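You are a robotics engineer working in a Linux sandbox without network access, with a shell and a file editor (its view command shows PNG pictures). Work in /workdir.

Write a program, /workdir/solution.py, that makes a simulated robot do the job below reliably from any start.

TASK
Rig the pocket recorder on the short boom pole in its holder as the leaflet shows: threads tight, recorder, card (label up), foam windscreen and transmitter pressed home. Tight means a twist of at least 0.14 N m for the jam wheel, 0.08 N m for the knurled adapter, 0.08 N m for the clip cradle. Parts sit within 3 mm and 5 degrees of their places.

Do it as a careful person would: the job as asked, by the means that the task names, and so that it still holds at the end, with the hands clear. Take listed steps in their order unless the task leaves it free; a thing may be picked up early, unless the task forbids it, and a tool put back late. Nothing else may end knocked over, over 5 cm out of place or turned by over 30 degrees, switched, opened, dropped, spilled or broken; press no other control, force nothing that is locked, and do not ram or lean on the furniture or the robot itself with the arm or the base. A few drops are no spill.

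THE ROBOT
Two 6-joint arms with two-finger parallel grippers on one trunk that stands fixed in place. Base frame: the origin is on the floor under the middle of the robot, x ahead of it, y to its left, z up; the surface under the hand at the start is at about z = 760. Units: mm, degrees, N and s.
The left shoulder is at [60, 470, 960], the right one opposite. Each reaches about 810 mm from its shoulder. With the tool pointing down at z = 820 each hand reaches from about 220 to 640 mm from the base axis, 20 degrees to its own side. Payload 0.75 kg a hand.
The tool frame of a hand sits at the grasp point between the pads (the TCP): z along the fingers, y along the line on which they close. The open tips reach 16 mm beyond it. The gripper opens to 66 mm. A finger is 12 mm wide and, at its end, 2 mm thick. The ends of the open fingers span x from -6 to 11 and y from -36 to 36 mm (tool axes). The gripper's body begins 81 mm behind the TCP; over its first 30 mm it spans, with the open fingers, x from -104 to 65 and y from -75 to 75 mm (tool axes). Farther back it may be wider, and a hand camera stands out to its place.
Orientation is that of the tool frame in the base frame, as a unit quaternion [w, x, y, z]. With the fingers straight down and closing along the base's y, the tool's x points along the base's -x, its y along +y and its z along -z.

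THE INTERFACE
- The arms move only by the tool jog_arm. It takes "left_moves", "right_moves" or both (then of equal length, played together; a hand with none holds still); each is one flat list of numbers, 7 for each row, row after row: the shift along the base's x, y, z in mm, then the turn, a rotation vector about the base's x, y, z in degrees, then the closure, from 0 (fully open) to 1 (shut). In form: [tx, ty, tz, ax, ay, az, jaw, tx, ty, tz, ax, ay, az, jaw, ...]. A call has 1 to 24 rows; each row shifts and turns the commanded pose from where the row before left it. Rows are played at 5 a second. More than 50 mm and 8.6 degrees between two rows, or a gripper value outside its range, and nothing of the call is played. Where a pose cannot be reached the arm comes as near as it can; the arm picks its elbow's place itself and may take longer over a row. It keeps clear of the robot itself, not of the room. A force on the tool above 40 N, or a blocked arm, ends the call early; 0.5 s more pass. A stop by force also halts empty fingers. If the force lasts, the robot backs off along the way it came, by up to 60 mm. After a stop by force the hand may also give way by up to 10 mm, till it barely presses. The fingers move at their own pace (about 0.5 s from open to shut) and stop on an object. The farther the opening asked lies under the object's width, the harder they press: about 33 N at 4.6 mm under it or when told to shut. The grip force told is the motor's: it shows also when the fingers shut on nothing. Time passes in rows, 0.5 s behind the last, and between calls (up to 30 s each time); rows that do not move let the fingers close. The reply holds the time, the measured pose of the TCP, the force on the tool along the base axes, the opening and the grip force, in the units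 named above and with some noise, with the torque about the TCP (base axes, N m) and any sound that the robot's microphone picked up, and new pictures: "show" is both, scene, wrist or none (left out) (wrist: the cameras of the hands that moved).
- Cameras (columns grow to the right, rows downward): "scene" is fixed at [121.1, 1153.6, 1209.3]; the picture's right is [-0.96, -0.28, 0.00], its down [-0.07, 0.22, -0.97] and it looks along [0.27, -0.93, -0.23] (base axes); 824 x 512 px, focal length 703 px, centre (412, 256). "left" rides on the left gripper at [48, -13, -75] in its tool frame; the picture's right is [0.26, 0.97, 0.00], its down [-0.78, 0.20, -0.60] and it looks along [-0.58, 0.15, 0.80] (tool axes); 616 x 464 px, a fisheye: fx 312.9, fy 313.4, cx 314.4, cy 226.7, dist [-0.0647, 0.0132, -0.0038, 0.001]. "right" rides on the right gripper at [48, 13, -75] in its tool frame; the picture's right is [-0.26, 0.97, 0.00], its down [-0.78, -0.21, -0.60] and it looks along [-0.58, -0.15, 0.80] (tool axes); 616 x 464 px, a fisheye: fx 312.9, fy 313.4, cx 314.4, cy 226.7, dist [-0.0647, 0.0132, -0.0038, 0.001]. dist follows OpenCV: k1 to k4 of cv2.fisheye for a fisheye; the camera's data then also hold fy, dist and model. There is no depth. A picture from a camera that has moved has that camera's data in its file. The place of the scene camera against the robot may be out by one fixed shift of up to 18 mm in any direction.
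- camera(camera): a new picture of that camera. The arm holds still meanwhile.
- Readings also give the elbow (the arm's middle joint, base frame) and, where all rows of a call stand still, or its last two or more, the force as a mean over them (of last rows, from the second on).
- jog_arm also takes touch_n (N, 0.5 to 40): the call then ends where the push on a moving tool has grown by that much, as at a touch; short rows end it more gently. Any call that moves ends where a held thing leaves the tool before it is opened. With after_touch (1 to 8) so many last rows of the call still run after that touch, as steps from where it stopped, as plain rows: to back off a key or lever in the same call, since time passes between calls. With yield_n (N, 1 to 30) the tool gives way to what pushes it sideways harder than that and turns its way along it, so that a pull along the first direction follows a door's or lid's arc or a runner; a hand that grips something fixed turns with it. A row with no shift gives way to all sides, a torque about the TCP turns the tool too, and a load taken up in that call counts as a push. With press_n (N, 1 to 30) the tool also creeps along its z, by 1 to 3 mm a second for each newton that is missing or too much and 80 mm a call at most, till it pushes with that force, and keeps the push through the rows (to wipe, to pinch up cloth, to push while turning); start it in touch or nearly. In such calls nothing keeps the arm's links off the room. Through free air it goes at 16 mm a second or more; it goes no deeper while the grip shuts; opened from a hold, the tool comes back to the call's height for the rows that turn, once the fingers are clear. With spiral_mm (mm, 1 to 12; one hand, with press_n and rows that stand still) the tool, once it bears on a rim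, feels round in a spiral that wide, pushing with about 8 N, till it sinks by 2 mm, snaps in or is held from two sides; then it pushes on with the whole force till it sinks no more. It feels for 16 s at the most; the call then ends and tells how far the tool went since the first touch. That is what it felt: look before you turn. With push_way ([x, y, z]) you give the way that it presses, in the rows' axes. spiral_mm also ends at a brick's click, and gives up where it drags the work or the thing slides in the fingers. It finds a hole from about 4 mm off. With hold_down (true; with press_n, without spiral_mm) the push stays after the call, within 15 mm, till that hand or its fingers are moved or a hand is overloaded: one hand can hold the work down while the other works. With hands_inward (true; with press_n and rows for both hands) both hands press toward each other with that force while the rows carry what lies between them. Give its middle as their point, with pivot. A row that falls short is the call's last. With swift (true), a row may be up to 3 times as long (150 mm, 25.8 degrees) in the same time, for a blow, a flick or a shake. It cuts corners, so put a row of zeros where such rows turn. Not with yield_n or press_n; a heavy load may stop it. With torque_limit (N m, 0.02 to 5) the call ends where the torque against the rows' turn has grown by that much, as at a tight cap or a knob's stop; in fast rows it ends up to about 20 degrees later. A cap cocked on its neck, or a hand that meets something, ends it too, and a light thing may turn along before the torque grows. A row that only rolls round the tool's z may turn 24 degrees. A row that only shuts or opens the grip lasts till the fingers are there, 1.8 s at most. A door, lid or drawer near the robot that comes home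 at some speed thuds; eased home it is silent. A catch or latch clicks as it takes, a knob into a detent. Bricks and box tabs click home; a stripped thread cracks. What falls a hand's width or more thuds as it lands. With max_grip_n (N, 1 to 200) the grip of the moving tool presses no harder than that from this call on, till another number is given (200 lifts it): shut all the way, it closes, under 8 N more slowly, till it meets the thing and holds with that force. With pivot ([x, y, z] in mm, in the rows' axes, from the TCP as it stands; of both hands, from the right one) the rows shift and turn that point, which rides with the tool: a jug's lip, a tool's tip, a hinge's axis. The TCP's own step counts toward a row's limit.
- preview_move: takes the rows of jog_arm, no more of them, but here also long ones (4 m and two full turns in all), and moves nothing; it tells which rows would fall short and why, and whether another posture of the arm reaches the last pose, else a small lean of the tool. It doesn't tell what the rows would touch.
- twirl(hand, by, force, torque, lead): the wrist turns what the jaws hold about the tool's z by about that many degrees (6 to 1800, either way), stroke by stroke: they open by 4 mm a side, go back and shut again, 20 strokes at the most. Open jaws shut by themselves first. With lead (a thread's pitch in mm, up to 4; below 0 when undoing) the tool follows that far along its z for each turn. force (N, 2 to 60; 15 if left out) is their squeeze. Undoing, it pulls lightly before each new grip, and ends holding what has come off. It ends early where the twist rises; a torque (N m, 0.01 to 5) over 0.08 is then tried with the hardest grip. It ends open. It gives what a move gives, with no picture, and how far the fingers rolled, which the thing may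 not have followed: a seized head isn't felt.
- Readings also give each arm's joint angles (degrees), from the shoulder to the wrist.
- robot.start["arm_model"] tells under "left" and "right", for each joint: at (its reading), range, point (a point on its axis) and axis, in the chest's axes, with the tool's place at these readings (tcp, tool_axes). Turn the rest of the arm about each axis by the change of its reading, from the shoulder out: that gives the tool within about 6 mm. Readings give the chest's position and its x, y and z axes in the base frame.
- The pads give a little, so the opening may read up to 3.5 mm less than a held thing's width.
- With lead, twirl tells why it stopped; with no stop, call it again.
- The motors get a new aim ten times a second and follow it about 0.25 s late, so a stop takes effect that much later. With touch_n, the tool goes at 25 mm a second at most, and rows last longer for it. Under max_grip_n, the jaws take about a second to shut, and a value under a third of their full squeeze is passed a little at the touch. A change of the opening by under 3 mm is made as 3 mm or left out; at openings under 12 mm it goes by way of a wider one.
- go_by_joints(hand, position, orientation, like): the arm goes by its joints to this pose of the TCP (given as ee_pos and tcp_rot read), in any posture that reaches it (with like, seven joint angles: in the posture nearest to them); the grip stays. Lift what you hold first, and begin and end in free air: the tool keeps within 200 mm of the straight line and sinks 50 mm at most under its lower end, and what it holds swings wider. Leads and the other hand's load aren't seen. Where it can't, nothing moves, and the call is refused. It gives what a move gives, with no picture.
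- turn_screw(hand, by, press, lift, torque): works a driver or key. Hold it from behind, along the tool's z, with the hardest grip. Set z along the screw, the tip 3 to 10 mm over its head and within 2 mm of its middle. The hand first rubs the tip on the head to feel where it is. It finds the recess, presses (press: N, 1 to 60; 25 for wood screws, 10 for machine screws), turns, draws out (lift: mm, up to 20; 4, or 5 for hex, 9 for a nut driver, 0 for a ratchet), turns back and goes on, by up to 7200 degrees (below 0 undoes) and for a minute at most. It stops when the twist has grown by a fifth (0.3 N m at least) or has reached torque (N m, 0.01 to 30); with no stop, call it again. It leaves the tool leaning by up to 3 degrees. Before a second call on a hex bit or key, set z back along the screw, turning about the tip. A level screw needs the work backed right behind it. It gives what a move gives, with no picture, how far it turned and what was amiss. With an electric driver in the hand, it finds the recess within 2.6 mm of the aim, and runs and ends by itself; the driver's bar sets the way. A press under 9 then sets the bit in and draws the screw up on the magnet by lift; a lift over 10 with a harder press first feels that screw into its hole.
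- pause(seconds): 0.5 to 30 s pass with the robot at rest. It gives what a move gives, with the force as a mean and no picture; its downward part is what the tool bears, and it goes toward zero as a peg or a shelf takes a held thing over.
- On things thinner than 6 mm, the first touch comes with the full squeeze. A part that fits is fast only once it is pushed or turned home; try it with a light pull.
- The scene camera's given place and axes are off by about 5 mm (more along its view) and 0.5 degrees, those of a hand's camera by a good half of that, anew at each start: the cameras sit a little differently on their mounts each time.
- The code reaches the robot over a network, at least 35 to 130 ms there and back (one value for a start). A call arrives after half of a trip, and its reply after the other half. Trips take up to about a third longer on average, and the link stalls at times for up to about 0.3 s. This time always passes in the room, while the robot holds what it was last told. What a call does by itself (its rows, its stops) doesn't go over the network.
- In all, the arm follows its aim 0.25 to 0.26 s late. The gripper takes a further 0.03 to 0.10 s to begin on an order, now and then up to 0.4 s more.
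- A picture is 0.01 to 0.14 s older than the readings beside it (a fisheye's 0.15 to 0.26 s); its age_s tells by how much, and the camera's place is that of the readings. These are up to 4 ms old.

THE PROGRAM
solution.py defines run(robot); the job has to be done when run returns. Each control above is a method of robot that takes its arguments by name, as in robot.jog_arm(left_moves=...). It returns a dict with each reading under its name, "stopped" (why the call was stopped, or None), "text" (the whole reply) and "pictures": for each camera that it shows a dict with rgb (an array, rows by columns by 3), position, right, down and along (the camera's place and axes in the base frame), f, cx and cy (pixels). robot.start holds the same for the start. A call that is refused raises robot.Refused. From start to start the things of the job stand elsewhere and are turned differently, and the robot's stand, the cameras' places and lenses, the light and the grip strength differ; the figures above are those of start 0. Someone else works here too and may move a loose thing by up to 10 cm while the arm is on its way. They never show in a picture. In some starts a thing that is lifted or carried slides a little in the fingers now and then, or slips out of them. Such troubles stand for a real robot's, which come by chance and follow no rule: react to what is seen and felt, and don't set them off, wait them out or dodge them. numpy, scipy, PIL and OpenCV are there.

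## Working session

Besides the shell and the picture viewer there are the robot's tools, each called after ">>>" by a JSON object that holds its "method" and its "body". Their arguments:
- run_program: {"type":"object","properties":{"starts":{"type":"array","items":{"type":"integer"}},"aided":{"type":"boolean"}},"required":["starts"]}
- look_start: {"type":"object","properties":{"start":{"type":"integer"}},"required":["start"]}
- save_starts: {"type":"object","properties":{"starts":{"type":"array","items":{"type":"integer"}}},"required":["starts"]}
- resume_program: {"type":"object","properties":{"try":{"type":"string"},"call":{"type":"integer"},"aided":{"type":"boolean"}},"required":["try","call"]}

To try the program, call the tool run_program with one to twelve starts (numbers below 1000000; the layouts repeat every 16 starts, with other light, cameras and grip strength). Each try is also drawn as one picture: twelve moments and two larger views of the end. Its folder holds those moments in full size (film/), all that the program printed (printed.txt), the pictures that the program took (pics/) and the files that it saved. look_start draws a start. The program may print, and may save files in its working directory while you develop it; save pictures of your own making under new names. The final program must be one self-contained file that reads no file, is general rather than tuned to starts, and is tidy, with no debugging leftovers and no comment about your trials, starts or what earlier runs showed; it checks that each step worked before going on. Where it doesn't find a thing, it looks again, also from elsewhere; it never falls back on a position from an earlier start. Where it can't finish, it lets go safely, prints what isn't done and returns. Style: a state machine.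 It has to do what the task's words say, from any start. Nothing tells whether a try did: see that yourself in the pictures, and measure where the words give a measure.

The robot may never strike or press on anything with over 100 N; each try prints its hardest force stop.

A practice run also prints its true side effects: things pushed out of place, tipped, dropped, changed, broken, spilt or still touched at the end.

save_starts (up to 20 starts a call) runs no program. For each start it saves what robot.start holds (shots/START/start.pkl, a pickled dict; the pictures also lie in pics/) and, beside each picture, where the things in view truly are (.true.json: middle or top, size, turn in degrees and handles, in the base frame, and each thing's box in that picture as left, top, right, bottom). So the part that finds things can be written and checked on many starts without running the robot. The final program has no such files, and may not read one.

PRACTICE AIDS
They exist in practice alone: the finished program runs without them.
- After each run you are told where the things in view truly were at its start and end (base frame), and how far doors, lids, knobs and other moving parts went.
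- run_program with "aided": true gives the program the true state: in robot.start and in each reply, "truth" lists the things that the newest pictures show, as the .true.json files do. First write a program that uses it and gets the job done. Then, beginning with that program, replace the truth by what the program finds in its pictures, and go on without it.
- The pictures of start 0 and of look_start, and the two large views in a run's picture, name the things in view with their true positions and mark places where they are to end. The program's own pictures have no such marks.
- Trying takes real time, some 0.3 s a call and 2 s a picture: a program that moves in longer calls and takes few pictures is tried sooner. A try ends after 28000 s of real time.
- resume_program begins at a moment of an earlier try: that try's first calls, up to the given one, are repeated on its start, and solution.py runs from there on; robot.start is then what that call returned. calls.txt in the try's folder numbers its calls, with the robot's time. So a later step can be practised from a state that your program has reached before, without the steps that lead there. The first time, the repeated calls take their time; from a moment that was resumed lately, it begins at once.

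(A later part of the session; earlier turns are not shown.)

```bash
cd /workdir; cat src/48_finding.py src/50_room.py src/60_bench.py
```

```text
# ----------------------------------------------------------------------------------------------------------------------
# Finding the parts that lie about
# ----------------------------------------------------------------------------------------------------------------------
TABLE_LEVEL, CARD_STAND = -11.0, 2.2
TAIL_DOWN = about(0, -20.5)[:, 2]
UPS = {"holder": [EZ], "wheel": [EZ], "adapter": [EY, EZ], "cradle": [TAIL_DOWN, EZ], "recorder": [EZ],
       "card": [EZ], "foam": [EY], "transmitter": [EY]}
CELL = 4.0
MAP = np.stack(np.meshgrid(np.arange(-152.0, 156.0, CELL), np.arange(-540.0, 540.0, CELL), indexing="ij"), axis=-1)


def solid_points(name):
    return np.vstack([piece.points for piece in SHAPES[name] if piece.facing is None])


def middle_of(name):
    points = solid_points(name)
    return (points.min(axis=0) + points.max(axis=0)) / 2


def resting(name, up, places, yaws):
    """Frames of a part that lies with one of its directions up and its middle over given places."""
    axis = np.cross(up, EZ)
    rotation = turn((unit(axis) if norm(axis) > 1e-6 else EX) * math.degrees(math.acos(np.clip(up[2], -1.0, 1.0))))
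    middle = rotation @ middle_of(name)
    lying = pose((-middle[0], -middle[1], -(solid_points(name) @ rotation[2]).min()), rotation)
    places = np.asarray(places, float)
    level = np.where((np.abs(places) < BOARD_HALF + 5).all(axis=-1), 0.0, TABLE_LEVEL)
    if name == "card" and up[2] > 0.9:
        level = level + CARD_STAND
    return pose(np.concatenate([places, level[..., None]], axis=-1), about(2, yaws)) @ lying


def inner_points(name, count=70):
    """Points spread through the pieces that have a part's main colour."""
    points = solid_points(name)
    cloud = np.random.default_rng(0).uniform(points.min(axis=0), points.max(axis=0), (60 * count, 3))
    inside = [(cloud @ piece.planes[:, :3].T + piece.planes[:, 3] < 0).all(axis=1)
              for piece in SHAPES[name] if piece.facing is None and piece.tint in (None, SHAPES[name][0].tint)]
    return cloud[np.any(inside, axis=0)][:count]


class Evidence:
    """How much the pictures agree that there is something of a given colour at a point."""

    def __init__(self, pictures, likeness, covers):
        self.pictures, self.layers = pictures, []
        for picture in pictures:
            known = picture.hidden.copy()
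            for pieces, frame in covers:
                known |= paint(picture, pieces, frame, 3)
            self.layers.append(np.dstack([likeness(picture.soft), 1.0 - known]).astype(np.float32))

    def weighed(self, points):
        total, weights = np.zeros(points.shape[:-1]), np.zeros(points.shape[:-1])
        for picture, layer in zip(self.pictures, self.layers):
            pixels = picture.pixels(points)
            share, free = np.moveaxis(picture.sample(layer, pixels), -1, 0)
            sight = picture.frame[:3, 3] - points
            weight = free * picture.shows(pixels) * np.maximum(unit(sight)[..., 2] - 0.25, 0.0) * (250.0 / norm(sight)) ** 2
            total, weights = total + share * weight, weights + weight
        return total, weights

    def at(self, points):
        total, weights = self.weighed(points)
        return total / (weights + 0.05)

    def level(self, height):
        return self.at(np.dstack([MAP, np.full(MAP.shape[:2], height)])).astype(np.float32)


def main_colour(name):
    tint = SHAPES[name][0].tint
    if tint == "pale":
        return lambda colour: np.maximum(tint_share(colour, tint) - 0.3, 0.0) / 0.7
    if tint == "dark":
        return lambda colour: tint_share(colour, tint) * ~(is_green(colour) | is_wood(colour))
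    return lambda colour: tint_share(colour, tint)


def best_views(pictures, point, count):
    """The pictures that show a point largest."""
    shown = [picture for picture in pictures if picture.shows(picture.pixels([point]))[0]]
    return sorted(shown, key=lambda picture: norm(picture.frame[:3, 3] - point))[:count]


def lying_spread(frame, shift=5.0, yaw=10.0):
    return loose_in_world(frame, (shift, shift, 1.0), (1.5, 1.5, yaw))


def search(name, pictures, covers, near=None, radius=1e3):
    """The best fit of a part to the blobs of its colour; its `merit` is over 0.3 or so for the real thing."""
    evidence, inner = Evidence(pictures, main_colour(name), covers), inner_points(name)
    lying = apply(resting(name, UPS[name][0], (0.0, 0.0), 0.0), inner)
    size = np.sqrt(np.prod(np.ptp(lying[:, :2], axis=0) + 4.0)) / CELL
    chart = evidence.level(lying[:, 2].mean())
    chart = cv2.GaussianBlur(chart, (0, 0), 0.25 * size) - 0.7 * cv2.GaussianBlur(chart, (0, 0), 0.9 * size)
    if near is not None:
        chart[norm(MAP - near[:2]) > radius] = 0.0
    steps = np.linspace(-1.0, 1.0, 5) * (2.0 + 0.6 * size)
    offsets, yaws = corners(steps, steps, (0,))[:, :2], np.arange(0.0, 360.0, 360.0 if name == "wheel" else 15.0)
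    fits = []
    for _ in range(4):
        cell = np.unravel_index(chart.argmax(), chart.shape)
        if chart[cell] < 0.08 or (fits and max(fit.merit for fit in fits) > 0.55):
            break
        chart[norm(MAP - MAP[cell]) < 0.8 * size * CELL + 8.0] = 0.0
        views = best_views(pictures, np.r_[MAP[cell], lying[:, 2].mean()], 4)
        for up in UPS[name]:
            frames = resting(name, up, (MAP[cell] + offsets)[None], yaws[:, None])
            scores = evidence.at(apply(frames.reshape(-1, 4, 4), inner)).mean(axis=1).reshape(frames.shape[:2])
            tops = scores.max(axis=1)
            for _ in range(4):
                index = tops.argmax()
                if tops[index] < max(0.25, 0.8 * scores.max()):
                    break
                tops[np.abs(wrap(yaws - yaws[index])) < 50.0] = 0.0
                guess = frames[index, scores[index].argmax()]
                fit = Fit(views, SHAPES[name], guess, lying_spread(guess, 6.0, 15.0), (14, 10, 7, 5, 3, 2, 2), covers)
                fit.merit = fit.quality * min(1.0, 1.5 * evidence.at(apply(fit.frame, inner)).mean(), 2.5 * fit.seen)
                fits.append(fit)
    return max(fits, key=lambda fit: fit.merit, default=None)


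def find_holder(pictures):
    """The holder lies along the board: match its footprint, then fit the stud."""
    chart = Evidence(pictures, main_colour("holder"), ()).level(8.0)
    plate = SHAPES["holder"][0]
    size = (np.ptp(plate.points, axis=0)[:2] / CELL).round().astype(int) | 1
    sums = [cv2.boxFilter(chart, -1, (int(size[1] + rim), int(size[0] + rim)), normalize=False) for rim in (0, 8)]
    score = (2.5 * sums[0] - 1.5 * sums[1]) * (np.abs(MAP) < BOARD_HALF).all(axis=2)
    guess = pose(np.r_[MAP[np.unravel_index(score.argmax(), score.shape)] - plate.centre[:2], 0.0])
    return Fit(pictures, SHAPES["holder"], guess, loose((6, 6, 0.3), (0.2, 0.2, 1.0)), (14, 10, 7, 5, 3, 2))


def find_blocks(pictures, covers):
    """Boxes round the wooden blocks that stand on the board."""
    chart = Evidence(pictures, lambda c: 1.0 * (c[..., 0] > c[..., 1]) * (c[..., 1] > 1.12 * c[..., 2]), covers).level(8.0)
    solid = (chart > 0.6) & (np.abs(MAP) < BOARD_HALF - 14).all(axis=2)
    count, labels = cv2.connectedComponents(solid.astype(np.uint8))
    spots = [MAP[labels == label] for label in range(1, count)]
    return boxes_at(np.eye(4), [np.c_[np.r_[cells.min(axis=0) - 2, 0], np.r_[cells.max(axis=0) + 2, 16]]
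                                for cells in spots if len(cells) > 5])
# ----------------------------------------------------------------------------------------------------------------------
# What the arms must keep clear of
# ----------------------------------------------------------------------------------------------------------------------
BOUNDS = {"wheel": [((-24, 24), (-10, 10), (0, 9.5)), ((-10, 10), (-24, 24), (0, 9.5)), ((-19, 19), (-19, 19), (0, 9.5))],
          "adapter": [((-9, 9), (-9, 9), (0, 24))],
          "cradle": [((-29.5, 29.5), (-50, -16), (16, 39)), ((-26, 26), (-16, 15), (0, 20)),
                     ((-20, 20), (15, 46), (16, 20))],
          "recorder": [((-26, 26), (-55, 55), (0, 31)), ((-21, 21), (55, 82), (3, 27))],
          "card": [((-12, 12), (-1, 1), (0, 32))],
          "foam": [((-29, 29), (-21, 21), (0, 47))],
          "transmitter": [((-10, 10), (-8, 8), (14, 54)), ((-2, 2), (-2, 2), (0, 14))],
          "holder": [((-55, 55), (-54, 310), (0, 8.5)), ((-17, 17), (-14, 120), (0, 59)), ((-22, 22), (120, 376), (0, 62))],
          "stud": [((-8.5, 8.5), (-8.5, 8.5), (50, STUD_SHOULDER)), ((-5, 5), (-5, 5), (50, STUD_TOP))]}


def boxes_at(frame, spans):
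    """Boxes as (frame of the middle, half sizes)."""
    return [(frame @ pose(np.mean(span, axis=1)), np.ptp(span, axis=1) / 2.0) for span in spans]


def surroundings(board):
    """Table, the things behind the board with the leaning leaflet, and the robot's own stand."""
    return (boxes_at(np.eye(4), [((-2000, 2000), (-2000, 2000), (-200, 0)), ((142, 900), (-2000, 2000), (0, 108))])
            + boxes_at(pose((150, 0, 0), about(1, 18)), [((0, 400), (30, 600), (0, 290))])
            + boxes_at(pose(-board), [((-300, 190), (-700, 700), (0, 790)), ((-60, 170), (-580, -360), (0, 900)),
                                      ((-60, 170), (360, 580), (0, 900))]))


def hand_balls(gap):
    """Balls (x, y, z, radius) in the tool frame that enclose fingers, body and cameras."""
    half = gap / 2
    fingers = [(0.3, half + 1, 14.5, 1.2), (7.7, half + 1, 14.5, 1.2), (-1, half + 3, 7, 2.7), (8, half + 3, 7, 2.7),
               (-2, half + 5, -1, 4.2), (8, half + 5, -1, 4.2), (-5, half + 8, -14, 6.5), (9, half + 8, -14, 6.5),
               (-10, half + 13, -32, 10), (10, half + 13, -32, 10), (-16, half + 17, -56, 13), (17, half + 16, -52, 13),
               (0, 58, -98, 22), (0, 25, -98, 24), (48, 12, -86, 19)]
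    body = [(45, 0, -112, 24), (-82, 0, -104, 25), (-85, 0, -130, 30), (-45, 0, -115, 30), (0, 0, -140, 42),
            (0, 0, -200, 45)]
    return np.array(fingers + [(x, -y, z, r) for x, y, z, r in fingers] + body)


def load_balls(name, seat):
    """Small balls along the edges of a held part, in the tool frame."""
    points = np.vstack([corners(*((low, (low + high) / 2, high) for low, high in span)) for span in BOUNDS[name]])
    return np.c_[apply(seat, points), np.zeros(len(points))]


def clearance(points, radii, boxes):
    """Least gap between sets of balls (... x n x 3) and boxes."""
    least = np.full(points.shape[:-2], 1e3)
    for frame, half in boxes:
        beyond = np.abs((points - frame[:3, 3]) @ frame[:3, :3]) - half
        gap = norm(np.maximum(beyond, 0.0)) + np.minimum(beyond.max(axis=-1), 0.0) - radii
        least = np.minimum(least, gap.min(axis=-1))
    return least


def room_for(frames, balls, boxes):
    return clearance(apply(frames, balls[:, :3]), balls[:, 3], boxes)
# ----------------------------------------------------------------------------------------------------------------------
# Moving about over the board, and looking at it
# ----------------------------------------------------------------------------------------------------------------------
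SIGHT = unit([-0.25, 0.0, 0.97])


def tool_turns(azimuth, lean, spin):
    """Tool orientations that point down, leaned toward an azimuth; without spin the camera is on the near side."""
    return about(2, azimuth) @ about(1, 180.0 - np.asarray(lean, float)) @ about(2, spin)


def spaced(waypoints, kinematics, step):
    """Postures along straight joint moves, no more than `step` mm apart at the tool."""
    path = []
    for first, second in zip(waypoints, waypoints[1:]):
        probe = kinematics.forward(first + np.linspace(0, 1, 9)[:, None] * (second - first))
        moves = small_steps(probe[:-1], probe[1:])
        length = 8 * max(norm(moves[:, :3]).max(), 5.6 * norm(moves[:, 3:]).max(), 0.45 * np.abs(second - first).max())
        count = int(length / step) + 1
        path += list(first + np.arange(1, count + 1)[:, None] / count * (second - first))


class Bench:
    """The board with what is known to lie on it, and the two hands. One hand works while the other is parked."""

    def __init__(self, robot):
        self.board = find_board(robot.start)
        self.hands = {side: Hand(robot, side, self.board) for side in ("right", "left")}
        self.parts = {}
        self.fixtures = boxes_at(np.eye(4), [((-150, 150), (-450, 450), (0, 40)), ((20, 150), (-80, 420), (0, 105))])
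        self.random = np.random.default_rng(0)
        self.out = {"right", "left"}

    def boxes(self, *without):
        boxes = surroundings(self.board) + self.fixtures
        for name, frame in self.parts.items():
            if name not in without:
                boxes = boxes + boxes_at(frame, BOUNDS[name])
        return boxes

    def balls(self, hand, jaw=None):
        balls = hand_balls(max(hand.gap, jaw or 0.0))
        return np.vstack([balls, load_balls(hand.load, hand.seat)]) if hand.load else balls

    def route(self, hand, goal, jaw=None):
        """Waypoints to a posture: straight if there is room, else the shortest detour overhead that is found."""
        calibration, balls, boxes = hand.calibration, self.balls(hand, jaw), self.boxes()
        ends = calibration.modelled(np.array([hand.q, goal]), calibration.terms)
        tight = room_for(ends, balls, boxes)

        def spare(waypoints):
            frames = calibration.modelled(spaced(waypoints, hand.kinematics, 12.0), calibration.terms)
            away = norm(frames[:, None, :3, 3] - ends[:, :3, 3])
            return (room_for(frames, balls, boxes) - np.minimum(28.0, (0.8 * tight - 1.0 + 0.2 * away).min(axis=1))).min()

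        def lifted(index, height):
            shift = height * np.r_[self.random.normal((-0.3, 0.0), 0.35), 1.0]
            q = calibration.joints(shifted(ends[index], shift))
            q[3::2] = np.clip(q[3::2], -170.0, 170.0)
            return q

        options = [[hand.q, goal]]
        for height in np.repeat((25.0, 50.0, 80.0, 120.0, 170.0), 4):
            first, second = lifted(0, height), lifted(1, height)
            options += [[hand.q, first, goal], [hand.q, second, goal], [hand.q, first, second, goal]]
        best = (-1e3, None)
        for waypoints in options:
            if len(waypoints) > 2 and (np.ptp(np.array(waypoints)[:, 3::2], axis=0)
                                       > np.abs(goal - hand.q)[3::2] + 90.0).any():
                continue
            if len(waypoints) == 2 or hand.kinematics.slack(np.array(waypoints[1:-1])).min() > -5.0:
                best = max(best, (spare(waypoints), waypoints), key=lambda option: option[0])
                if best[0] >= 0.0:
                    break
        if best[0] < -8.0:
            raise Trouble("no free way")
        return best[1]

    def travel(self, hand, goal, jaw=None):
        """Go to a posture through free air, with the other hand out of the way."""
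        for side in self.out - {hand.side}:
            self.park(self.hands[side])
        self.out = {hand.side}
        self.go(hand, goal, jaw)

    def go(self, hand, goal, jaw=None):
        path = spaced(self.route(hand, goal, jaw), hand.kinematics, 40.0)
        before = np.vstack([hand.q, path])[-2]
        if not hand.follow(np.vstack([path[:-1], before + np.array([[0.6], [0.9], [1.0]]) * (goal - before)]), jaw):
            raise Trouble("the %s arm was stopped: %s" % (hand.side, hand.stopped))

    def park(self, hand):
        outward = 1.0 if hand.side == "left" else -1.0
        self.go(hand, hand.kinematics.backward(pose((330.0, 560.0 * outward, 1030.0), tool_turns(0.0, 0.0, 0.0))))

    def viewpoint(self, hand, target, distance, elevation=60.0, unlike=(), toward=None, without=()):
        """A posture that shows a point between the fingers, seen from about that elevation or along `toward`."""
        count = 1500
        turns = tool_turns(self.random.uniform(-180, 180, count), 85.0 * np.sqrt(self.random.uniform(0, 1, count)),
                           self.random.uniform(-180, 180, count))
        sights = turns @ SIGHT
        eyes = target - distance * sights
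        frames = pose(eyes - turns @ hand.calibration.mount[:3, 3], turns)
        q = hand.calibration.joints(frames)
        if toward is None:
            cost = np.abs(np.degrees(np.arcsin(-sights[:, 2])) - elevation)
        else:
            cost = np.degrees(np.arccos(np.clip(sights @ unit(toward), -1.0, 1.0)))
        cost = cost + 0.08 * np.abs(q - hand.q).max(axis=1) + 0.04 * np.abs(q[:, 3::2]).max(axis=1)
        for eye in unlike:
            cost += np.maximum(0.0, 40.0 - np.degrees(np.arccos(np.clip(sights @ unit(target - eye), -1.0, 1.0))))
        good = np.flatnonzero((hand.kinematics.slack(q) > 4.0) & (q[:, 4] > 20.0))
        good = good[room_for(frames[good], self.balls(hand), self.boxes()) > 22.0]
        if not len(good):
            return None, 1e3
        lines = target - sights[good, None] * np.linspace(15.0, distance, 20)[:, None]
        cost[good] += 60.0 * (clearance(lines, 0.0, self.boxes(*without)) < 2.0)
        best = good[np.argmin(cost[good])]
        return q[best], cost[best]

    def view(self, target, distance, hand=None, cells=0, **wishes):
        """A picture of a point, by the given hand or else by the one that is better placed."""
        choices = []
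        for other in [hand] if hand else self.hands.values():
            q, cost = self.viewpoint(other, np.asarray(target, float), distance, **wishes)
            choices.append((cost + 15.0 * (other.side not in self.out), other, q))
        _, hand, q = min(choices, key=lambda choice: choice[0])
        if q is None:
            raise Trouble("no place to look from")
        self.travel(hand, q)
        return hand.look(cells)

    def anchor(self, hand):
        """Tie an arm to the board with a picture of the board's corner on its side."""
        end = 1.0 if hand.side == "left" else -1.0
        for x, y, distance in ((-60, 340, 270), (-90, 360, 240), (0, 330, 300), (-100, 300, 270), (40, 360, 250)):
            picture = self.view((x, y * end, 0.0), distance, hand, cells=4, elevation=80.0)
            if picture.located:
                hand.find_fingers(picture)
                return picture
        raise Trouble("the board's grid was not recognised")

    def survey(self):
        """Pictures of the whole board from both hands."""
        pictures = []
        for side, end in (("left", 1.0), ("right", -1.0)):
            hand = self.hands[side]
            if not hand.calibration.sightings:
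                pictures.append(self.anchor(hand))
            middle = np.clip(-self.board[1], -100.0, 100.0)
            for x, share in ((30, 0.0), (-50, 0.25), (0, 0.5), (-50, 0.75), (10, 1.0)):
                y = 370.0 * end + share * (middle - 370.0 * end)
                pictures.append(self.view((x, y, 0.0), 260.0, hand, elevation=68.0,
                                          unlike=[picture.frame[:3, 3] for picture in pictures[-1:]]))
                if pictures[-1].located and len(hand.calibration.seats) < 4:
                    hand.find_fingers(pictures[-1])
        return [picture for picture in pictures if picture.located]

    def covers(self, *without):
        return [(SHAPES[name], frame) for name, frame in self.parts.items() if name not in without]

    def take_stock(self):
        """Find the holder, the parts and the wooden blocks."""
        self.pictures = self.survey()
        self.parts["holder"] = find_holder(self.pictures).frame
        self.parts["stud"] = flat(*self.parts["holder"][:2, 3], 0.0, 0.0)
        for name in ("wheel", "transmitter", "cradle", "recorder", "foam", "adapter", "card"):
            fit = search(name, self.pictures, self.covers())
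            if fit and fit.merit > 0.3:
                self.parts[name] = fit.frame
        self.fixtures = find_blocks(self.pictures, self.covers())
```

```bash
cd /workdir; cat src/70_handling.py src/80_rigging.py; cat dev/rec.py dev/x.py dev/build.py dev/n.sh
```

```text
# ----------------------------------------------------------------------------------------------------------------------
# Taking parts, and setting them down where another grip is needed
# ----------------------------------------------------------------------------------------------------------------------
PAD, TIP = 4.0, 15.5
WIDTHS = {"wheel": 47.0, "adapter": 18.0, "cradle": 58.4, "recorder": 52.0, "card": 2.1, "foam": 58.0,
          "transmitter": 20.0}


def pinches(point, turns, bite):
    """Tool frames with the pads at a point and the finger tips `bite` mm beyond it."""
    pad = np.stack(np.broadcast_arrays(PAD, 0.0, TIP - np.asarray(bite, float)), axis=-1)
    return pose(point - (turns @ pad[..., None])[..., 0], turns)


def ring_grips(turns, low, high):
    """Grips round an upright cylinder between two heights, with the finger tips just over the lower one."""
    upright, sideways = np.abs(turns[..., 2, 2]), np.abs(turns[..., 2, 0])
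    height = np.minimum(high - 2.0, low + 1.2 + 5.0 * upright + 5.0 * sideways)
    bite = np.maximum((height - low - 1.2 - 5.0 * sideways) / upright, 1.5)
    return pinches(np.multiply.outer(height, EZ), turns, bite)


def grips(name):
    """The ways to hold a part, as tool frames in the part's axes, and how much each is worse than the best."""
    def family(azimuths, leans):
        azimuth, lean, spin = corners(azimuths, leans, (0.0, 180.0)).T
        return tool_turns(azimuth, lean, spin), np.abs(lean)

    if name == "wheel":
        turns, lean = family(np.arange(0, 360, 15), np.arange(0, 50, 8))
        return ring_grips(turns, 0.0, WHEEL_HEIGHT), lean / 45.0
    if name == "adapter":
        turns, lean = map(np.concatenate, zip(family(np.arange(0, 360, 30), (0, 10, 20, 30, 40)),
                                              family((-90, 90), np.r_[44:60:3, 60:140:10])))
        return pinches(9.0 * EZ, turns, 6.0), np.maximum(lean / 60.0, (lean - 45.0) / 8.0)
    if name == "cradle":
        turns, lean = family((90, -90), np.arange(0, 62, 4))
        return pinches((0.0, -24.0, 28.0), turns, 5.0), lean / 45.0
    if name == "recorder":
        turns, lean = family((90, -90), np.arange(0, 56, 4))
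        return pinches((0.0, 8.0, 16.0), turns, 8.0), lean / 45.0
    if name == "card":
        turns, lean = family((0, 180), np.arange(0, 50, 4))
        return pinches((0.0, 0.0, 28.0), turns, 3.0), lean / 40.0
    turns, lean = family((-90, 90), np.arange(36, 140, 4))
    if name == "foam":
        return pinches((0.0, 0.0, 27.0), turns, 7.0), np.abs(lean - 75.0) / 60.0
    return pinches((0.0, 0.0, 36.0), turns, 3.0), np.abs(lean - 70.0) / 60.0


def jaw_for(name):
    return min(OPEN, WIDTHS[name] + 16.0)


def squared_up(name, frame):
    """The frame of a round part that lies on its side, rolled so that its y points up."""
    if name != "adapter" or abs(frame[2, 2]) > 0.7:
        return frame
    side = unit(np.cross(EZ, frame[:3, 2]))
    return pose(frame[:3, 3], np.column_stack([side, np.cross(frame[:3, 2], side), frame[:3, 2]]))


class Handler(Bench):
    def ease(self, hand, tools, jaw, boxes):
        """How comfortably a hand passes through rows of tool frames (... x steps x 4 x 4): -inf if it cannot."""
        q = hand.calibration.joints(tools)
        slack = hand.kinematics.slack(q).min(axis=-1)
        good = (slack > 3.0) & (np.abs(np.diff(q, axis=-2)).max(axis=(-1, -2)) < 60.0)
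        ease = np.full(slack.shape, -np.inf)
        if good.any():
            balls = hand_balls(jaw)
            balls[:, 3] += np.clip((TIP - balls[:, 2] - 10.0) / 12.0, 0.0, 6.0)
            room = room_for(tools[good], balls, boxes[1:]).min(axis=-1) - 1.5
            floor = room_for(tools[good], balls, boxes[:1]).min(axis=-1)
            ease[good] = np.where((room > 0.0) & (floor > 0.0), np.minimum(slack[good] / 12.0, 1.5)
                                  + np.minimum(room / 6.0, 1.0) + np.minimum(q[good][..., 4].min(axis=-1) / 40.0, 0.7), -np.inf)
        return ease

    def ease_of_taking(self, hand, name, frames, tools):
        """The same for taking a part from places (or leaving it there) by each of several grips."""
        at = frames[..., None, :, :] @ tools
        steps = np.stack([at @ pose((0.0, 0.0, -50.0)), at, shifted(at, (0.0, 0.0, 35.0))], axis=-3)
        ease = self.ease(hand, steps, jaw_for(name), self.boxes(name))
        return np.where(np.abs(at[..., 2, 1]) < 0.1, ease - (1.0 + at[..., 2, 2]), -np.inf)

    def free_places(self, name, count):
        """Frames in which a part could rest on the open board."""
        reach = norm(solid_points(name) - middle_of(name)).max()
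        places = self.random.uniform(-1.0, 1.0, (3000, 2)) * (BOARD_HALF - 0.7 * reach - 10.0)
        room = clearance(np.c_[places, np.full(len(places), 6.0)][:, None], 0.0, self.boxes(name)[1:])
        places = places[room > reach + 14.0][:count]
        ups = [up for up in UPS[name][:1 + (name == "adapter")]]
        return np.array([resting(name, ups[index % len(ups)], place, self.random.uniform(-180.0, 180.0))
                         for index, place in enumerate(places)])

    def plan(self, name, ways, without=()):
        """How to get a part along one of several ways (frames x steps): (hand, grip, way, None) if one grip will do,
        else (hand, grip, None, place) to set it down first."""
        tools, cost = grips(name)
        boxes = self.boxes(name, *without)
        at_goal, taking, best = {}, {}, (-np.inf, None)
        for side, hand in self.hands.items():
            at_goal[side] = self.ease(hand, ways[None] @ tools[:, None, None], WIDTHS[name] + 8.0, boxes) - cost[:, None]
            taking[side] = self.ease_of_taking(hand, name, self.parts[name], tools)
            total = at_goal[side] + taking[side][:, None]
            grip, way = np.unravel_index(total.argmax(), total.shape)
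            if total[grip, way] > best[0]:
                best = (total[grip, way], (hand, tools[grip], ways[way], None))
        if best[0] > 3.5:
            return best[1]
        places = self.free_places(name, 260)
        onward, central = np.full(len(places), -np.inf), np.zeros(len(places))
        for side, hand in self.hands.items():
            useful = np.argsort(-at_goal[side].max(axis=1))[:min(60, np.isfinite(at_goal[side].max(axis=1)).sum())]
            if len(useful):
                ease = self.ease_of_taking(hand, name, places, tools[useful]) + at_goal[side].max(axis=1)[useful]
                onward = np.maximum(onward, ease.max(axis=1))
        if np.isfinite(onward).any():
            central = -0.01 * norm(places[:, :3, 3] - places[onward.argmax(), :3, 3])
        for side, hand in self.hands.items():
            useful = np.argsort(-taking[side])[:min(60, np.isfinite(taking[side]).sum())]
            if len(useful):
                ease = self.ease_of_taking(hand, name, places, tools[useful]) + taking[side][useful]
                total = np.where(np.isfinite(onward), onward - 1.8, central - 20.0)[:, None] + 0.25 * (ease - 6.0)
                place, grip = np.unravel_index(total.argmax(), total.shape)
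                if total[place, grip] > best[0]:
                    best = (total[place, grip], (hand, tools[useful[grip]], None, places[place]))
        if best[1] is None:
            raise Trouble("no grip reaches the " + name)
        return best[1]

    def refit(self, name, pictures, shift=3.0, yaw=6.0):
        """Correct the place of a lying part from new pictures. False if it is not there."""
        guess = self.parts[name]
        fit = Fit(pictures, SHAPES[name], guess, lying_spread(guess, shift, yaw), (14, 10, 7, 5, 3, 2, 2), self.covers(name))
        note('refit', name, step_to(guess, fit.frame), round(fit.quality, 2), round(fit.seen, 2))
        if fit.quality < 0.35 or fit.seen < 0.3:
            return False
        self.parts[name] = squared_up(name, fit.frame)
        return True

    def inspect(self, hand):
        """Look how the load sits in the fingers; a large change is believed only if it fits clearly better."""
        picture = hand.look()
        pieces, guess = HELD_SHAPES[hand.load], picture.tool @ hand.seat
        fit = Fit([picture], pieces, guess, loose_in_world(hand.seat, (1.0, 0.4, 1.0), (0.7, 2.0, 0.7)), (5, 3, 2, 2))
        wide = max((Fit([picture], pieces, picture.tool @ shifted(hand.seat, shift),
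                        loose_in_world(hand.seat, (3.0, 0.6, 3.0), (1.5, 6.0, 1.5)), (16, 10, 7, 5, 3, 2, 2))
                    for shift in 4.0 * np.array([0 * EX, EX, -EX, EZ, -EZ])), key=lambda fit: fit.quality)
        note('   tight/wide', round(fit.quality, 2), round(wide.quality, 2), step_to(fit.frame, wide.frame))
        if wide.quality > fit.quality + 0.07:
            fit = wide
        note('inspect', hand.load, step_to(hand.seat, inverse(picture.tool) @ fit.frame), round(fit.quality, 2), round(fit.seen, 2), np.sqrt(np.diag(fit.spread)), hand.gap)
        if fit.quality > 0.25:
            hand.seat = inverse(picture.tool) @ fit.frame
        return picture

    def take(self, hand, name, grip):
        self.travel(hand, hand.calibration.joints(self.parts[name] @ grip @ pose((0.0, 0.0, -50.0))), OPEN)
        if not self.refit(name, [hand.look()]):
            del self.parts[name]
            raise Trouble("the %s is no longer where it was" % name)
        goal, pad = self.parts[name] @ grip, np.array([PAD, 0.0, TIP - 5.0])
        near = goal @ pose((0.0, 0.0, -22.0))
        hand.slide(near, jaw=jaw_for(name))
        hand.settle(near, pad, goal[:3, 1], across=3.0, along=1.2)
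        hand.slide(goal, 5.0)
        hand.settle(goal, pad, EZ, across=1.6, along=1.0)
        note('take', name, hand.miss(goal, pad), hand.force)
        hand.grip(0.0)
        hand.load, hand.seat = name, inverse(hand.tool) @ self.parts.pop(name)
        hand.seat[1, 3] = inverse(grip)[1, 3]
        hand.slide(shifted(hand.tool, (0.0, 0.0, 35.0)), 7.0)
        self.inspect(hand)

    def release(self, hand, back=45.0):
        name = hand.load
        hand.relax()
        self.parts[name], hand.load = squared_up(name, hand.tool @ hand.seat), None
        hand.grip(min(OPEN, hand.gap + 12.0))
        self.withdraw(hand, back)

    def withdraw(self, hand, back=45.0):
        """Draw the open fingers back along themselves, or as near to that as the wrist allows."""
        tool = hand.tool
        paths = [hand.line(shifted(tool, length * unit(rise * EZ - tool[:3, 2])))
                 for length in (back, 0.6 * back) for rise in (0.0, 0.6, 2.0)]
        slacks = np.array([hand.kinematics.slack(path).min() for path in paths])
        hand.follow(paths[np.argmax(np.minimum(slacks, 0.0))])

    def set_down(self, hand, place):
        self.travel(hand, hand.calibration.joints(shifted(place, (0.0, 0.0, 25.0)) @ inverse(hand.seat)))
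        self.inspect(hand)
        hand.slide(shifted(place, (0.0, 0.0, -0.8)) @ inverse(hand.seat), 4.0, free=False)
        self.release(hand)

    def fetch(self, name, ways, without=()):
        """Get a part into a hand that can take it along one of the ways. Gives that hand and way."""
        for _ in range(5):
            hand, grip, way, place = self.plan(name, ways, without)
            note('plan', name, hand.side, 'grip', grip[:3, 2], grip[:3, 0], 'relay' if way is None else 'direct', None if place is None else (place[:3, 3], round(yaw_of(place)), round(tilt_of(place))))
            self.take(hand, name, grip)
            if way is not None:
                return hand, way
            self.set_down(hand, place)
        raise Trouble("found no good grip on the " + name)
class Rigger(Handler):
    def sweep(self, name, height):
        """The hand and the tool frames of the best clockwise stroke round a part on the stud."""
        azimuths = -7.5 * np.arange(48 + 20)
        boxes, best = self.boxes(name, "stud"), (-np.inf, None, None)
        centre = self.parts["stud"] @ pose(height * EZ)
        for hand in self.hands.values():
            for lean, spin, _ in corners(np.arange(0, 56, 5), (0, 180), (0,)):
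                turns = tool_turns(azimuths, lean, spin)
                tools = centre @ (pinches(4.6 * EZ, turns, 6.5) if name == "wheel" else ring_grips(turns, 1.5, ADAPTER_BODY))
                ease = self.ease(hand, np.stack([tools[:-1], tools[1:]], axis=1), WIDTHS[name] + 13.0, boxes)
                q = hand.calibration.joints(tools)
                ease[np.abs(np.diff(q, axis=0)).max(axis=1) > 20.0] = -np.inf
                for count in (20, 16, 12, 8, 6):
                    worst = np.lib.stride_tricks.sliding_window_view(ease, count).min(axis=1)
                    for first in np.argsort(-worst)[:6]:
                        score = worst[first] + 0.1 * count - lean / 30.0
                        entry = np.array([tools[first] @ pose((0.0, 0.0, -40.0)), tools[first]])
                        if score > best[0] and np.isfinite(self.ease(hand, entry[None], OPEN, boxes)[0]):
                            best = (score, hand, tools[first:first + count + 1])
        if best[1] is None:
            raise Trouble("no hand can turn the " + name)
        return best[1:]

    def start_thread(self, hand, yaw, rim, entry):
        """Set the held part over the screw's end at height `rim`, down to `entry`, and turn it till it holds."""
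        def at(height, turned=0.0, offset=(0.0, 0.0)):
            return flat(*(self.parts["stud"][:2, 3] + offset), height, yaw - turned) @ inverse(hand.seat)

        self.travel(hand, hand.calibration.joints(at(rim + 18.0)))
        for attempt in range(6):
            offset = self.random.normal(0.0, 0.3 * attempt, 2)
            self.inspect(hand)
            hand.slide(at(rim + 6.0), 4.0)
            hand.settle(at(rim + 3.5, 0.0, offset), hand.seat[:3, 3], across=0.5, along=1.5)
            sh(hand, 'over')
            for circles in ((), (2.4,), (2.4, 3.6)):
                hand.plunge(at(entry - 1.5, 0.0, offset), hand.seat[:3, 3], -EZ, circles)
                self.inspect(hand)
                sh(hand, 'plunged')
                if circles and hand.part[2, 3] < max(entry + 1.0, rim - 2.5):
                    break
            offset = hand.part[:2, 3] - self.parts["stud"][:2, 3]
            if hand.part[2, 3] < rim + 0.3:
                hand.follow(hand.joints(np.array([at(entry - 1.5, turned, offset) for turned in range(0, 61, 6)])), free=False)
                sh(hand, 'turned')
                hand.plunge(shifted(hand.tool, 6.0 * EZ), hand.seat[:3, 3], EZ)
                self.inspect(hand)
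                sh(hand, 'pulled')
                if hand.part[2, 3] < entry + 2.5:
                    self.parts["stud"] = shifted(self.parts["stud"], np.r_[0.5 * offset, 0.0])
                    return
            hand.slide(shifted(hand.tool, (rim + 10.0 - hand.part[2, 3]) * EZ), 4.0)
            hand.slide(at(rim + 12.0))
        raise Trouble("the %s did not catch its thread" % hand.load)
import pickle, time, traceback
LOG = []
_out = open('notes.txt', 'w')
np.set_printoptions(linewidth=200, suppress=True, precision=1)


def note(*a):
    print(*a, file=_out, flush=True)


_look = Hand.look


def _logged_look(self, cells=0):
    guess = self.tool @ self.calibration.mount
    p = _look(self, cells)
    LOG.append(dict(side=self.side, rgb=p.rgb, lens=dict(f=p.focal[0], fy=p.focal[1], cx=p.centre[0], cy=p.centre[1], dist=p.dist),
                    frame=p.frame, tool=p.tool, located=p.located, gap=self.gap, gain=self.gain, q=self.q, load=self.load, seat=self.seat,
                    call=CALLS[0], time=self.reply['time']))
    note('look', len(LOG) - 1, 'call', CALLS[0], self.side, p.located, small_steps(guess, p.frame))
    return p


Hand.look = _logged_look
CALLS = [0]


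class Counted:
    def __init__(self, robot):
        self.robot, self.start, self.Refused = robot, robot.start, robot.Refused

    def __getattr__(self, name):
        def call(**k):
            CALLS[0] += 1
            r = getattr(self.robot, name)(**k)
            self.__dict__['last'] = r
            t = [l for l in r['text'].split('\n') if not (l.startswith(('time', 'left_', 'right_', 'chest')) or 'joints allow' in l)]
            if name != 'camera' and (t or r.get('stopped')):
                note('   call', CALLS[0], name, r.get('stopped'), t)
            return r
        return call


def dump():
    for e in LOG:
        if not isinstance(e['rgb'], bytes):
            e['rgb'] = cv2.imencode('.png', e['rgb'])[1].tobytes()
    pickle.dump(LOG, open('log.pkl', 'wb'))
    pickle.dump(READS, open('reads.pkl', 'wb'))


def run(robot):
    try:
        experiment(Counted(robot))
    except Exception:
        note(traceback.format_exc())
        print(traceback.format_exc()[-600:])
    dump()


def state_of(B):
    return dict(board=B.board, parts=B.parts, fixtures=B.fixtures, out=B.out, extra=getattr(B, 'extra', {}),
                hands={s: {k: v for k, v in h.__dict__.items() if k not in ('robot', 'reply', 'calibration', 'kinematics')}
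                       | dict(cal={k: v for k, v in h.calibration.__dict__.items() if k != 'kinematics'}, kin=h.kinematics.__dict__)
                       for s, h in B.hands.items()})


def checkpoint(B, tag=''):
    pickle.dump(state_of(B), open('state_%d.pkl' % CALLS[0], 'wb'))
    note('CHECKPOINT', CALLS[0], tag)


def restore(robot, text):
    import base64, zlib
    s = pickle.loads(zlib.decompress(base64.b64decode(text)))
    B = Bench.__new__(Bench)
    B.board, B.parts, B.fixtures, B.out, B.extra = s['board'], s['parts'], s['fixtures'], s['out'], s['extra']
    B.random, B.hands, B.pictures = np.random.default_rng(1), {}, []
    for side, d in s['hands'].items():
        h = B.hands[side] = Hand.__new__(Hand)
        h.kinematics = Kinematics.__new__(Kinematics)
        h.kinematics.__dict__.update(d.pop('kin'))
        h.calibration = Calibration.__new__(Calibration)
        h.calibration.__dict__.update(d.pop('cal'), kinematics=h.kinematics)
        h.__dict__.update(d, robot=robot)
    CALLS[0] = RESUMED_AT
    return B


def true_of(robot, B, name):
    for t in robot.camera(camera='scene').get('truth', []):
        if name in t['name']:
            return np.array(t['centre']) - TRUE_BOARD(robot), t['yaw'], t['tilt']


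def TRUE_BOARD(robot, keep=[]):
    if not keep:
        for t in robot.start['truth'] + robot.camera(camera='scene')['truth']:
            if t['name'] == 'work board':
                keep.append(np.array([t['centre'][0], t['centre'][1], 771.0]))
    return keep[0]


READS = []
_send = Hand.send


def _logged_send(self, *a, **k):
    r = _send(self, *a, **k)
    READS.append(dict(side=self.side, call=CALLS[0], q=self.q, aim=self.aim, force=self.force, moment=self.moment, gap=self.gap))
    return r


Hand.send = _logged_send
def grasp_at(point, closing, approach, depth):
    closing, approach = unit(closing), unit(approach)
    R = np.stack([np.cross(closing, approach), closing, approach], axis=-1)
    return pose(np.asarray(point, float) - R @ (3.5, 0, depth), R)


def pick(B, hand, name, goal_of, width, squeeze=200.0, back=55.0):
    B.travel(hand, hand.calibration.joints(goal_of(B.parts[name]) @ pose((0, 0, -back))), OPEN)
    p = hand.look()
    f = Fit([p], SHAPES[name], B.parts[name], lying_spread(B.parts[name], 3, 5), covers=B.covers(name))
    note('pick', name, step_to(B.parts[name], f.frame), round(f.quality, 2))
    B.parts[name] = f.frame
    goal = goal_of(f.frame)
    hand.slide(goal @ pose((0, 0, -14)), jaw=min(OPEN, width + 16))
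    note('pre', hand.miss(goal @ pose((0, 0, -14)), (3.5, 0, 10)))
    hand.slide(goal, step=5)
    note('at', hand.miss(goal, (3.5, 0, 10)), hand.force)
    ok = hand.settle(goal, np.array([3.5, 0, 10]), across=1.5, along=1.0)
    note('settled', ok, hand.miss(goal, (3.5, 0, 10)), hand.force)
    hand.grip(0.0, squeeze)
    note('gripped', hand.gap, hand.miss(goal, (3.5, 0, 10)), hand.force, hand.reply[hand.side + '_finger_force'])
    hand.load, hand.seat = name, inverse(hand.tool) @ B.parts.pop(name)
    hand.slide(shifted(hand.tool, (0, 0, 45)))
    return inhand(hand, hand.look())


def inhand(hand, p):
    f = Fit([p], SHAPES[hand.load], p.tool @ hand.seat, loose(2, 3))
    note('inhand', step_to(hand.seat, inverse(p.tool) @ f.frame), round(f.quality, 2), round(f.seen, 2), np.sqrt(np.diag(f.spread)), 'gap', hand.gap)
    hand.seat = inverse(p.tool) @ f.frame
    return f


def show(hand, tag):
    note(tag, 'call', CALLS[0], 'part', (hand.tool @ hand.seat)[:3, 3], 'yaw %.1f' % yaw_of(hand.tool), 'F', hand.force, 'M', np.array2string(hand.moment, precision=2), 'gap', hand.gap)


def tr(robot, name, cam='right'):
    r = robot.camera(camera=cam)
    for t in r['truth']:
        if t['name'] in [NAMES.get(n, n) for n in name.split()]:
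            note('   TRUE', t['name'], t['centre'], t['yaw'], t['tilt'])


NAMES = {'wheel': 'jam wheel', 'adapter': 'knurled adapter', 'cradle': 'clip cradle', 'recorder': 'pocket recorder', 'card': 'recorder card',
         'foam': 'foam windscreen', 'transmitter': 'plug-in transmitter', 'pole': 'short boom pole'}


def fix_parts(B):
    B.__class__ = Handler
    B.parts['recorder'] = flat(10.4, -183.1, 0, -9)
    B.parts['foam'] = pose((52, -301.3, 20.5), np.column_stack([EY, EZ, EX]))
    B.parts['adapter'] = squared_up('adapter', B.parts['adapter'])


def sh(h, tag):
    note(tag, 'c', CALLS[0], 'part', (h.tool @ h.seat)[:3, 3], 'tilt %.1f' % tilt_of(h.tool @ h.seat), 'yaw %.1f' % yaw_of(h.tool @ h.seat), 'F', h.force, 'spin %.2f' % (h.moment @ h.tool[:3, 2]), 'Mz %.2f' % h.moment[2], 'gap', h.gap)
import glob,sys,base64,zlib
parts=[open(f).read() for f in sorted(glob.glob('/workdir/src/*.py'))]
for f in sys.argv[1:]:
    if ':' in f:
        run,call=f.split(':'); d=glob.glob(f'/workdir/runs/{run}*')[0]
        parts.append('RESUMED_AT=%s\nSTATE=%r'%(call,base64.b64encode(zlib.compress(open(f'{d}/state_{call}.pkl','rb').read())).decode()))
    else: parts.append(open(f).read())
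open('/workdir/solution.py','w').write('\n\n\n'.join(p.strip('\n') for p in parts)+'\n')
#!/bin/bash
grep -v -e '^look.*True' -e tight/ $(ls -d /workdir/runs/${1:-}* | tail -1)/notes.txt | sed 's/np.float64//g;s/None//;s/  */ /g;s/ spin.*gap/ gap/' | cut -c1-${2:-150}
```

```bash
cd /workdir; cat dev/e6.py dev/e10.py dev/e12.py dev/e13.py dev/e14.py dev/e15.py
```

```text
def experiment(robot):
    B=Bench(robot); B.take_stock(); h=B.hands['right']
    note({k:v[:3,3] for k,v in B.parts.items()})
    s=B.parts['stud'][:3,3]
    ps=[]
    for k in range(2): ps.append(B.view(s+(0,0,90),140,h,elevation=35,unlike=[p.frame[:3,3] for p in ps],without=('stud',)))
    f=Fit(ps,SHAPES['stud'],B.parts['stud'],loose((2,2,1),(.2,.2,.5))); note('stud',f.frame[:3,3],f.quality); B.parts['stud']=flat(*f.frame[:3,3],0)
    checkpoint(B,'stock')
    pick(B,h,'wheel',lambda F: grasp_at(F[:3,3]+(0,0,5),about(2,30)@EY,-EZ,12),48)
    top=B.parts['stud'][:3,3]+(0,0,STUD_TOP)
    R=h.tool[:3,:3]
    def over(z):
        part=h.tool@h.seat
        return shifted(h.tool,top+(0,0,z)-part[:3,3])
    B.travel(h,h.calibration.joints(over(12)))
    inhand(h,h.look())
    ok=h.settle(over(4),h.seat[:3,3],across=.6); show(h,f'over {ok}')
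    inhand(h,h.look()); show(h,'looked')
    checkpoint(B,'over stud')
def experiment(robot):
    B=restore(robot,STATE); B.__class__=Rigger; h=B.hands['right']; h.pinch=28; s=B.parts['stud']; c=s[:3,3]
    B.inspect(h)
    R=about(2,yaw_of(h.tool@h.seat))
    at=lambda z,d=0: pose(c+(0,0,z),about(2,d)@R)@inverse(h.seat)
    ok=h.settle(at(104),h.seat[:3,3],across=.6); sh(h,f'over {ok}'); tr(robot,'adapter')
    h.slide(at(96),2,free=False,rest=1); sh(h,'down')
    h.follow(h.joints(np.array([at(96,-a) for a in np.arange(6,61,6)])),free=False); sh(h,'turned'); tr(robot,'adapter')
    T=h.tool
    for up in (3,6,9,12):
        h.slide(shifted(T,(0,0,up)),3,free=False,rest=2); sh(h,f'pull{up}')
    tr(robot,'adapter pole')
    h.slide(T,3,free=False)
    B.release(h)
    h,T=B.sweep('adapter',STUD_SHOULDER+WHEEL_HEIGHT)
    B.travel(h,h.calibration.joints(T[0]@pose((0,0,-40))),34); B.refit('adapter',[h.look()]); note(B.parts['adapter'][:3,3])
    h.slide(T[0]); h.seat=inverse(T[0])@pose(c)
    for k in range(9):
        h.settle(T[0],np.array([PAD,0,10]),across=1,along=1.2)
        h.grip(0); ms=[]
        for i in range(1,len(T),4):
            h.follow(h.joints(T[i:i+4]),free=False); ms.append(h.moment@h.tool[:3,2])
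        note(k,np.array2string(np.array(ms),precision=2),h.gap,h.force); tr(robot,'adapter')
        h.grip(31); h.follow(h.joints(T[-2::-1]))
    B.withdraw(h); B.parts['adapter']=s@pose((STUD_SHOULDER+WHEEL_HEIGHT)*EZ)
    p=B.view(c+(0,0,105),120,h,elevation=20,without=('adapter','wheel','stud'))
    B.refit('adapter',[p]); note(B.parts['adapter'][:3,3])
    checkpoint(B,'adapter tight')
    zc=STUD_SHOULDER+WHEEL_HEIGHT+ADAPTER_BODY
    ways=np.array([[s@flat(0,0,zc+z,180+d) for z,d in ((25,0),(4,0),(4,-30),(4,-60))]])
    h,way=B.fetch('cradle',ways); tr(robot,'cradle')
    at=lambda z,d=0: s@flat(0,0,zc+z,180+d)@inverse(h.seat)
    B.travel(h,h.calibration.joints(at(25))); B.inspect(h)
    h.slide(at(12),4); ok=h.settle(at(10),h.seat[:3,3],across=.6); B.inspect(h); sh(h,f'over {ok}'); tr(robot,'cradle')
    checkpoint(B,'cradle over')
def experiment(robot):
    B=restore(robot,STATE); B.__class__=Rigger; h=B.hands['right']
    zc=STUD_SHOULDER+WHEEL_HEIGHT+ADAPTER_BODY; s=B.parts['stud']; c=s[:3,3]
    y0=yaw_of(B.parts['cradle']); tp=np.array([PAD,0,TIP-3])
    R=tool_turns(0,0,0); h.grip(0); spot=np.array([-22,-37,0.]); a0=math.degrees(math.atan2(spot[1],spot[0]))
    tip=lambda yaw,z=None: pinches(apply(s@flat(0,0,z or zc+5+27+1.27*(yaw-180)/360,yaw),spot),R,0.0)
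    B.travel(h,h.calibration.joints(tip(y0+25,zc+70)))
    h.slide(tip(y0+25),5)
    yaw=y0+25
    def state(tag):
        global T
        p=apply(h.tool,tp)-c; ang=yaw+wrap(math.degrees(math.atan2(p[1],p[0]))-a0-yaw)
        T=[x for x in robot.camera(camera='right')['truth'] if x['name']=='clip cradle'][0] if tag else T
        note(tag,'yaw %.0f lag %.1f r %.1f z %.1f'%(yaw,ang-yaw,norm(p[:2]),p[2]-3-tip(yaw)[2,3]+TIP),h.force,h.stopped,(T['centre'][2],wrap(T['yaw']-ang).round()) if tag else '')
        return ang
    state('start')
    for k in range(70):
        n=45 if yaw>-1170 else 12
        ys=yaw-np.linspace(0,n,5)[1:]; goal=ys[-1]
        h.follow(h.joints(np.array([tip(y) for y in ys])),free=False,strain=h.strain(tp,-2.0*about(2,ys)[:,:,0]))
        was=yaw; yaw=goal; yaw=state(str(k) if k%3==0 or n<20 else '')
        if was-yaw<0.25*n: break
    checkpoint(B,'cranked')
    for f in (4,6,9,12,16,20,25):
        h.follow([h.q],free=False,rest=2,strain=h.strain(tp,-f*about(2,yaw)[:,0])); yaw=state('f%d'%f)
    tr(robot,'pole adapter wheel cradle')
def experiment(robot):
    B=restore(robot,STATE); B.__class__=Rigger; h=B.hands['right']
    zc=STUD_SHOULDER+WHEEL_HEIGHT+ADAPTER_BODY; s=B.parts['stud']
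    h.relax(); h.slide(shifted(h.tool,(-6,0,0))); h.slide(shifted(h.tool,(0,0,50))); h.grip(66)
    B.parts['cradle']=s@flat(0,0,zc,180)
    ps=[B.view(s[:3,3]+(0,0,135),170,h,elevation=50,without=('cradle',))]
    ps.append(B.view(s[:3,3]+(0,0,135),170,h,elevation=50,without=('cradle',),unlike=[ps[0].frame[:3,3]]))
    B.refit('cradle',ps); note(B.parts['cradle'][:3,3],yaw_of(B.parts['cradle'])); tr(robot,'cradle')
    rec=flat(*B.parts['cradle'][:2,3],zc,yaw_of(B.parts['cradle']))@pose((0,8.5,CRADLE_FLOOR))
    h,way=B.fetch('recorder',np.array([[rec@pose((0,0,z)) for z in (40,0)]]),('cradle',)); tr(robot,'recorder')
    at=lambda z: rec@pose((0,0,z))@inverse(h.seat)
    B.travel(h,h.calibration.joints(at(40))); B.inspect(h)
    h.slide(at(26),4); tail=lambda: apply(h.seat,(0,-40,0))
    ok=h.settle(at(23),tail(),across=.6); B.inspect(h); sh(h,f'over {ok}'); tr(robot,'recorder')
    B.extra['rec']=rec; checkpoint(B,'recorder over')
    for z in (18,14,10,6,3,0):
        h.slide(at(z),2,free=False,rest=2); sh(h,f'z{z}')
        if h.force[2]>6: break
    B.inspect(h); sh(h,'seen'); tr(robot,'recorder')
    for f in (3,6,9,12,15,18,22,26,30):
        h.push(at(0),h.seat[:3,3],-EZ,f); sh(h,f'f{f}')
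        if 'click' in h.text: break
    B.inspect(h); sh(h,'seen'); tr(robot,'recorder cradle')
    h.plunge(shifted(h.tool,(0,0,4)),h.seat[:3,3],EZ); sh(h,'pull'); tr(robot,'recorder')
    B.release(h); B.refit('recorder',[h.look()]); note(B.parts['recorder'][:3,3],yaw_of(B.parts['recorder'])); tr(robot,'recorder cradle')
    checkpoint(B,'recorder in')
def experiment(robot):
    B=restore(robot,STATE); B.__class__=Rigger; h=B.hands['right']
    rec=B.parts['recorder']
    slot=apply(rec,SLOT)
    ps=[B.view(slot,110,h,toward=(1,0.3,-0.35),without=('recorder','cradle'))]
    ps.append(B.view(apply(rec,(0,70,15)),150,h,toward=(0.6,1,-0.4),without=('recorder','cradle')))
    ps.append(B.view(apply(rec,JACK),130,None,toward=(0.6,-1,-0.4),without=('recorder','cradle')))
    B.refit('recorder',ps); rec=B.parts['recorder']; note(rec[:3,3],yaw_of(rec),tilt_of(rec))
    c=apply(B.parts['card'],(0,0,18))
    B.view(c,110,h,toward=(1,0,-0.8),without=('card',)); B.view(c,110,h,toward=(-1,0,-1.2),without=('card',))
    f=apply(B.parts['foam'],(0,0,0)); B.view(f,150,h,toward=(1,0,-0.7),without=('foam',))
    card=rec@pose(SLOT,np.column_stack([EY,EZ,EX]))
    h,way=B.fetch('card',np.array([[card@pose((0,0,z)) for z in (20,-16)]]),('recorder',)); tr(robot,'card')
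    at=lambda z: card@pose((0,0,z))@inverse(h.seat)
    B.travel(h,h.calibration.joints(at(20))); B.inspect(h)
    h.slide(at(8),4); ok=h.settle(at(5),h.seat[:3,3],card[:3,2],across=.5); B.inspect(h); sh(h,f'over {ok}'); tr(robot,'card')
    checkpoint(B,'card before')
def sight(B,h):
    p=B.inspect(h); rec=p.tool@inverse(h.tool)@B.parts['recorder']
    f=Fit([p],PORT_MARKS[h.load],rec,loose(1.0,0.05),(7,5,3,2,2),[(SHAPES[h.load],p.tool@h.seat)])
    note('sight',step_to(rec,f.frame),round(f.quality,2),round(f.seen,2))
    if f.quality>.3: B.parts['recorder']=h.tool@inverse(p.tool)@f.frame
def rel(B,h,port,tag):
    note(tag,CALLS[0],step_to(B.parts['recorder']@port,h.part),'F',h.force,h.gap)
def experiment(robot):
    B=restore(robot,STATE); B.__class__=Rigger; h=B.hands['right']
    port=pose(SLOT,np.column_stack([EY,EZ,EX]))
    at=lambda z: B.parts['recorder']@port@pose((0,0,z))@inverse(h.seat)
    way=-(B.parts['recorder']@port)[:3,2]
    h.slide(at(14),4); sight(B,h); rel(B,h,port,'far')
    ok=h.settle(at(4),h.seat[:3,3],way,across=.4); sight(B,h); rel(B,h,port,f'near {ok}')
    ok=h.settle(at(3),h.seat[:3,3],way,across=.4); rel(B,h,port,f'near {ok}')
    h.plunge(at(-3),h.seat[:3,3],way); rel(B,h,port,'plunged')
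    for k in range(12):
        left=h.push(at(-23.5),h.seat[:3,3],way,1.0,lead=4); rel(B,h,port,'push')
        if left<1.5: break
    tr(robot,'card cradle')
    B.release(h); tr(robot,'card'); B.refit('card',[h.look()]); note(step_to(B.parts['recorder']@port,B.parts['card']))
    checkpoint(B,'card part way')
    out=apply(inverse(B.parts['recorder'])@B.parts['card'],(0,0,32))[0]
    goal=B.parts['recorder']@pinches(np.array([(out-26)/2,SLOT[1],SLOT[2]]),tool_turns(90,0,0),4.0); note(out)
    B.travel(h,h.calibration.joints(goal@pose((0,0,-45))),66); B.refit('recorder',[h.look()])
    h.slide(goal@pose((0,0,-20))); h.settle(goal@pose((0,0,-20)),np.array([4,0,11]),EX,across=2,along=.7)
    h.plunge(goal,np.array([4,0,11]),-EZ); note(h.miss(goal,np.array([4,0,11])),h.force)
    for f in (4,7,10,14,19,200):
        h.grip(0,f); note(f,h.gap,h.pinch,h.force); 
    tr(robot,'card cradle recorder')
    h.relax(); h.grip(66); B.withdraw(h); tr(robot,'card cradle recorder'); checkpoint(B,'card in')
```

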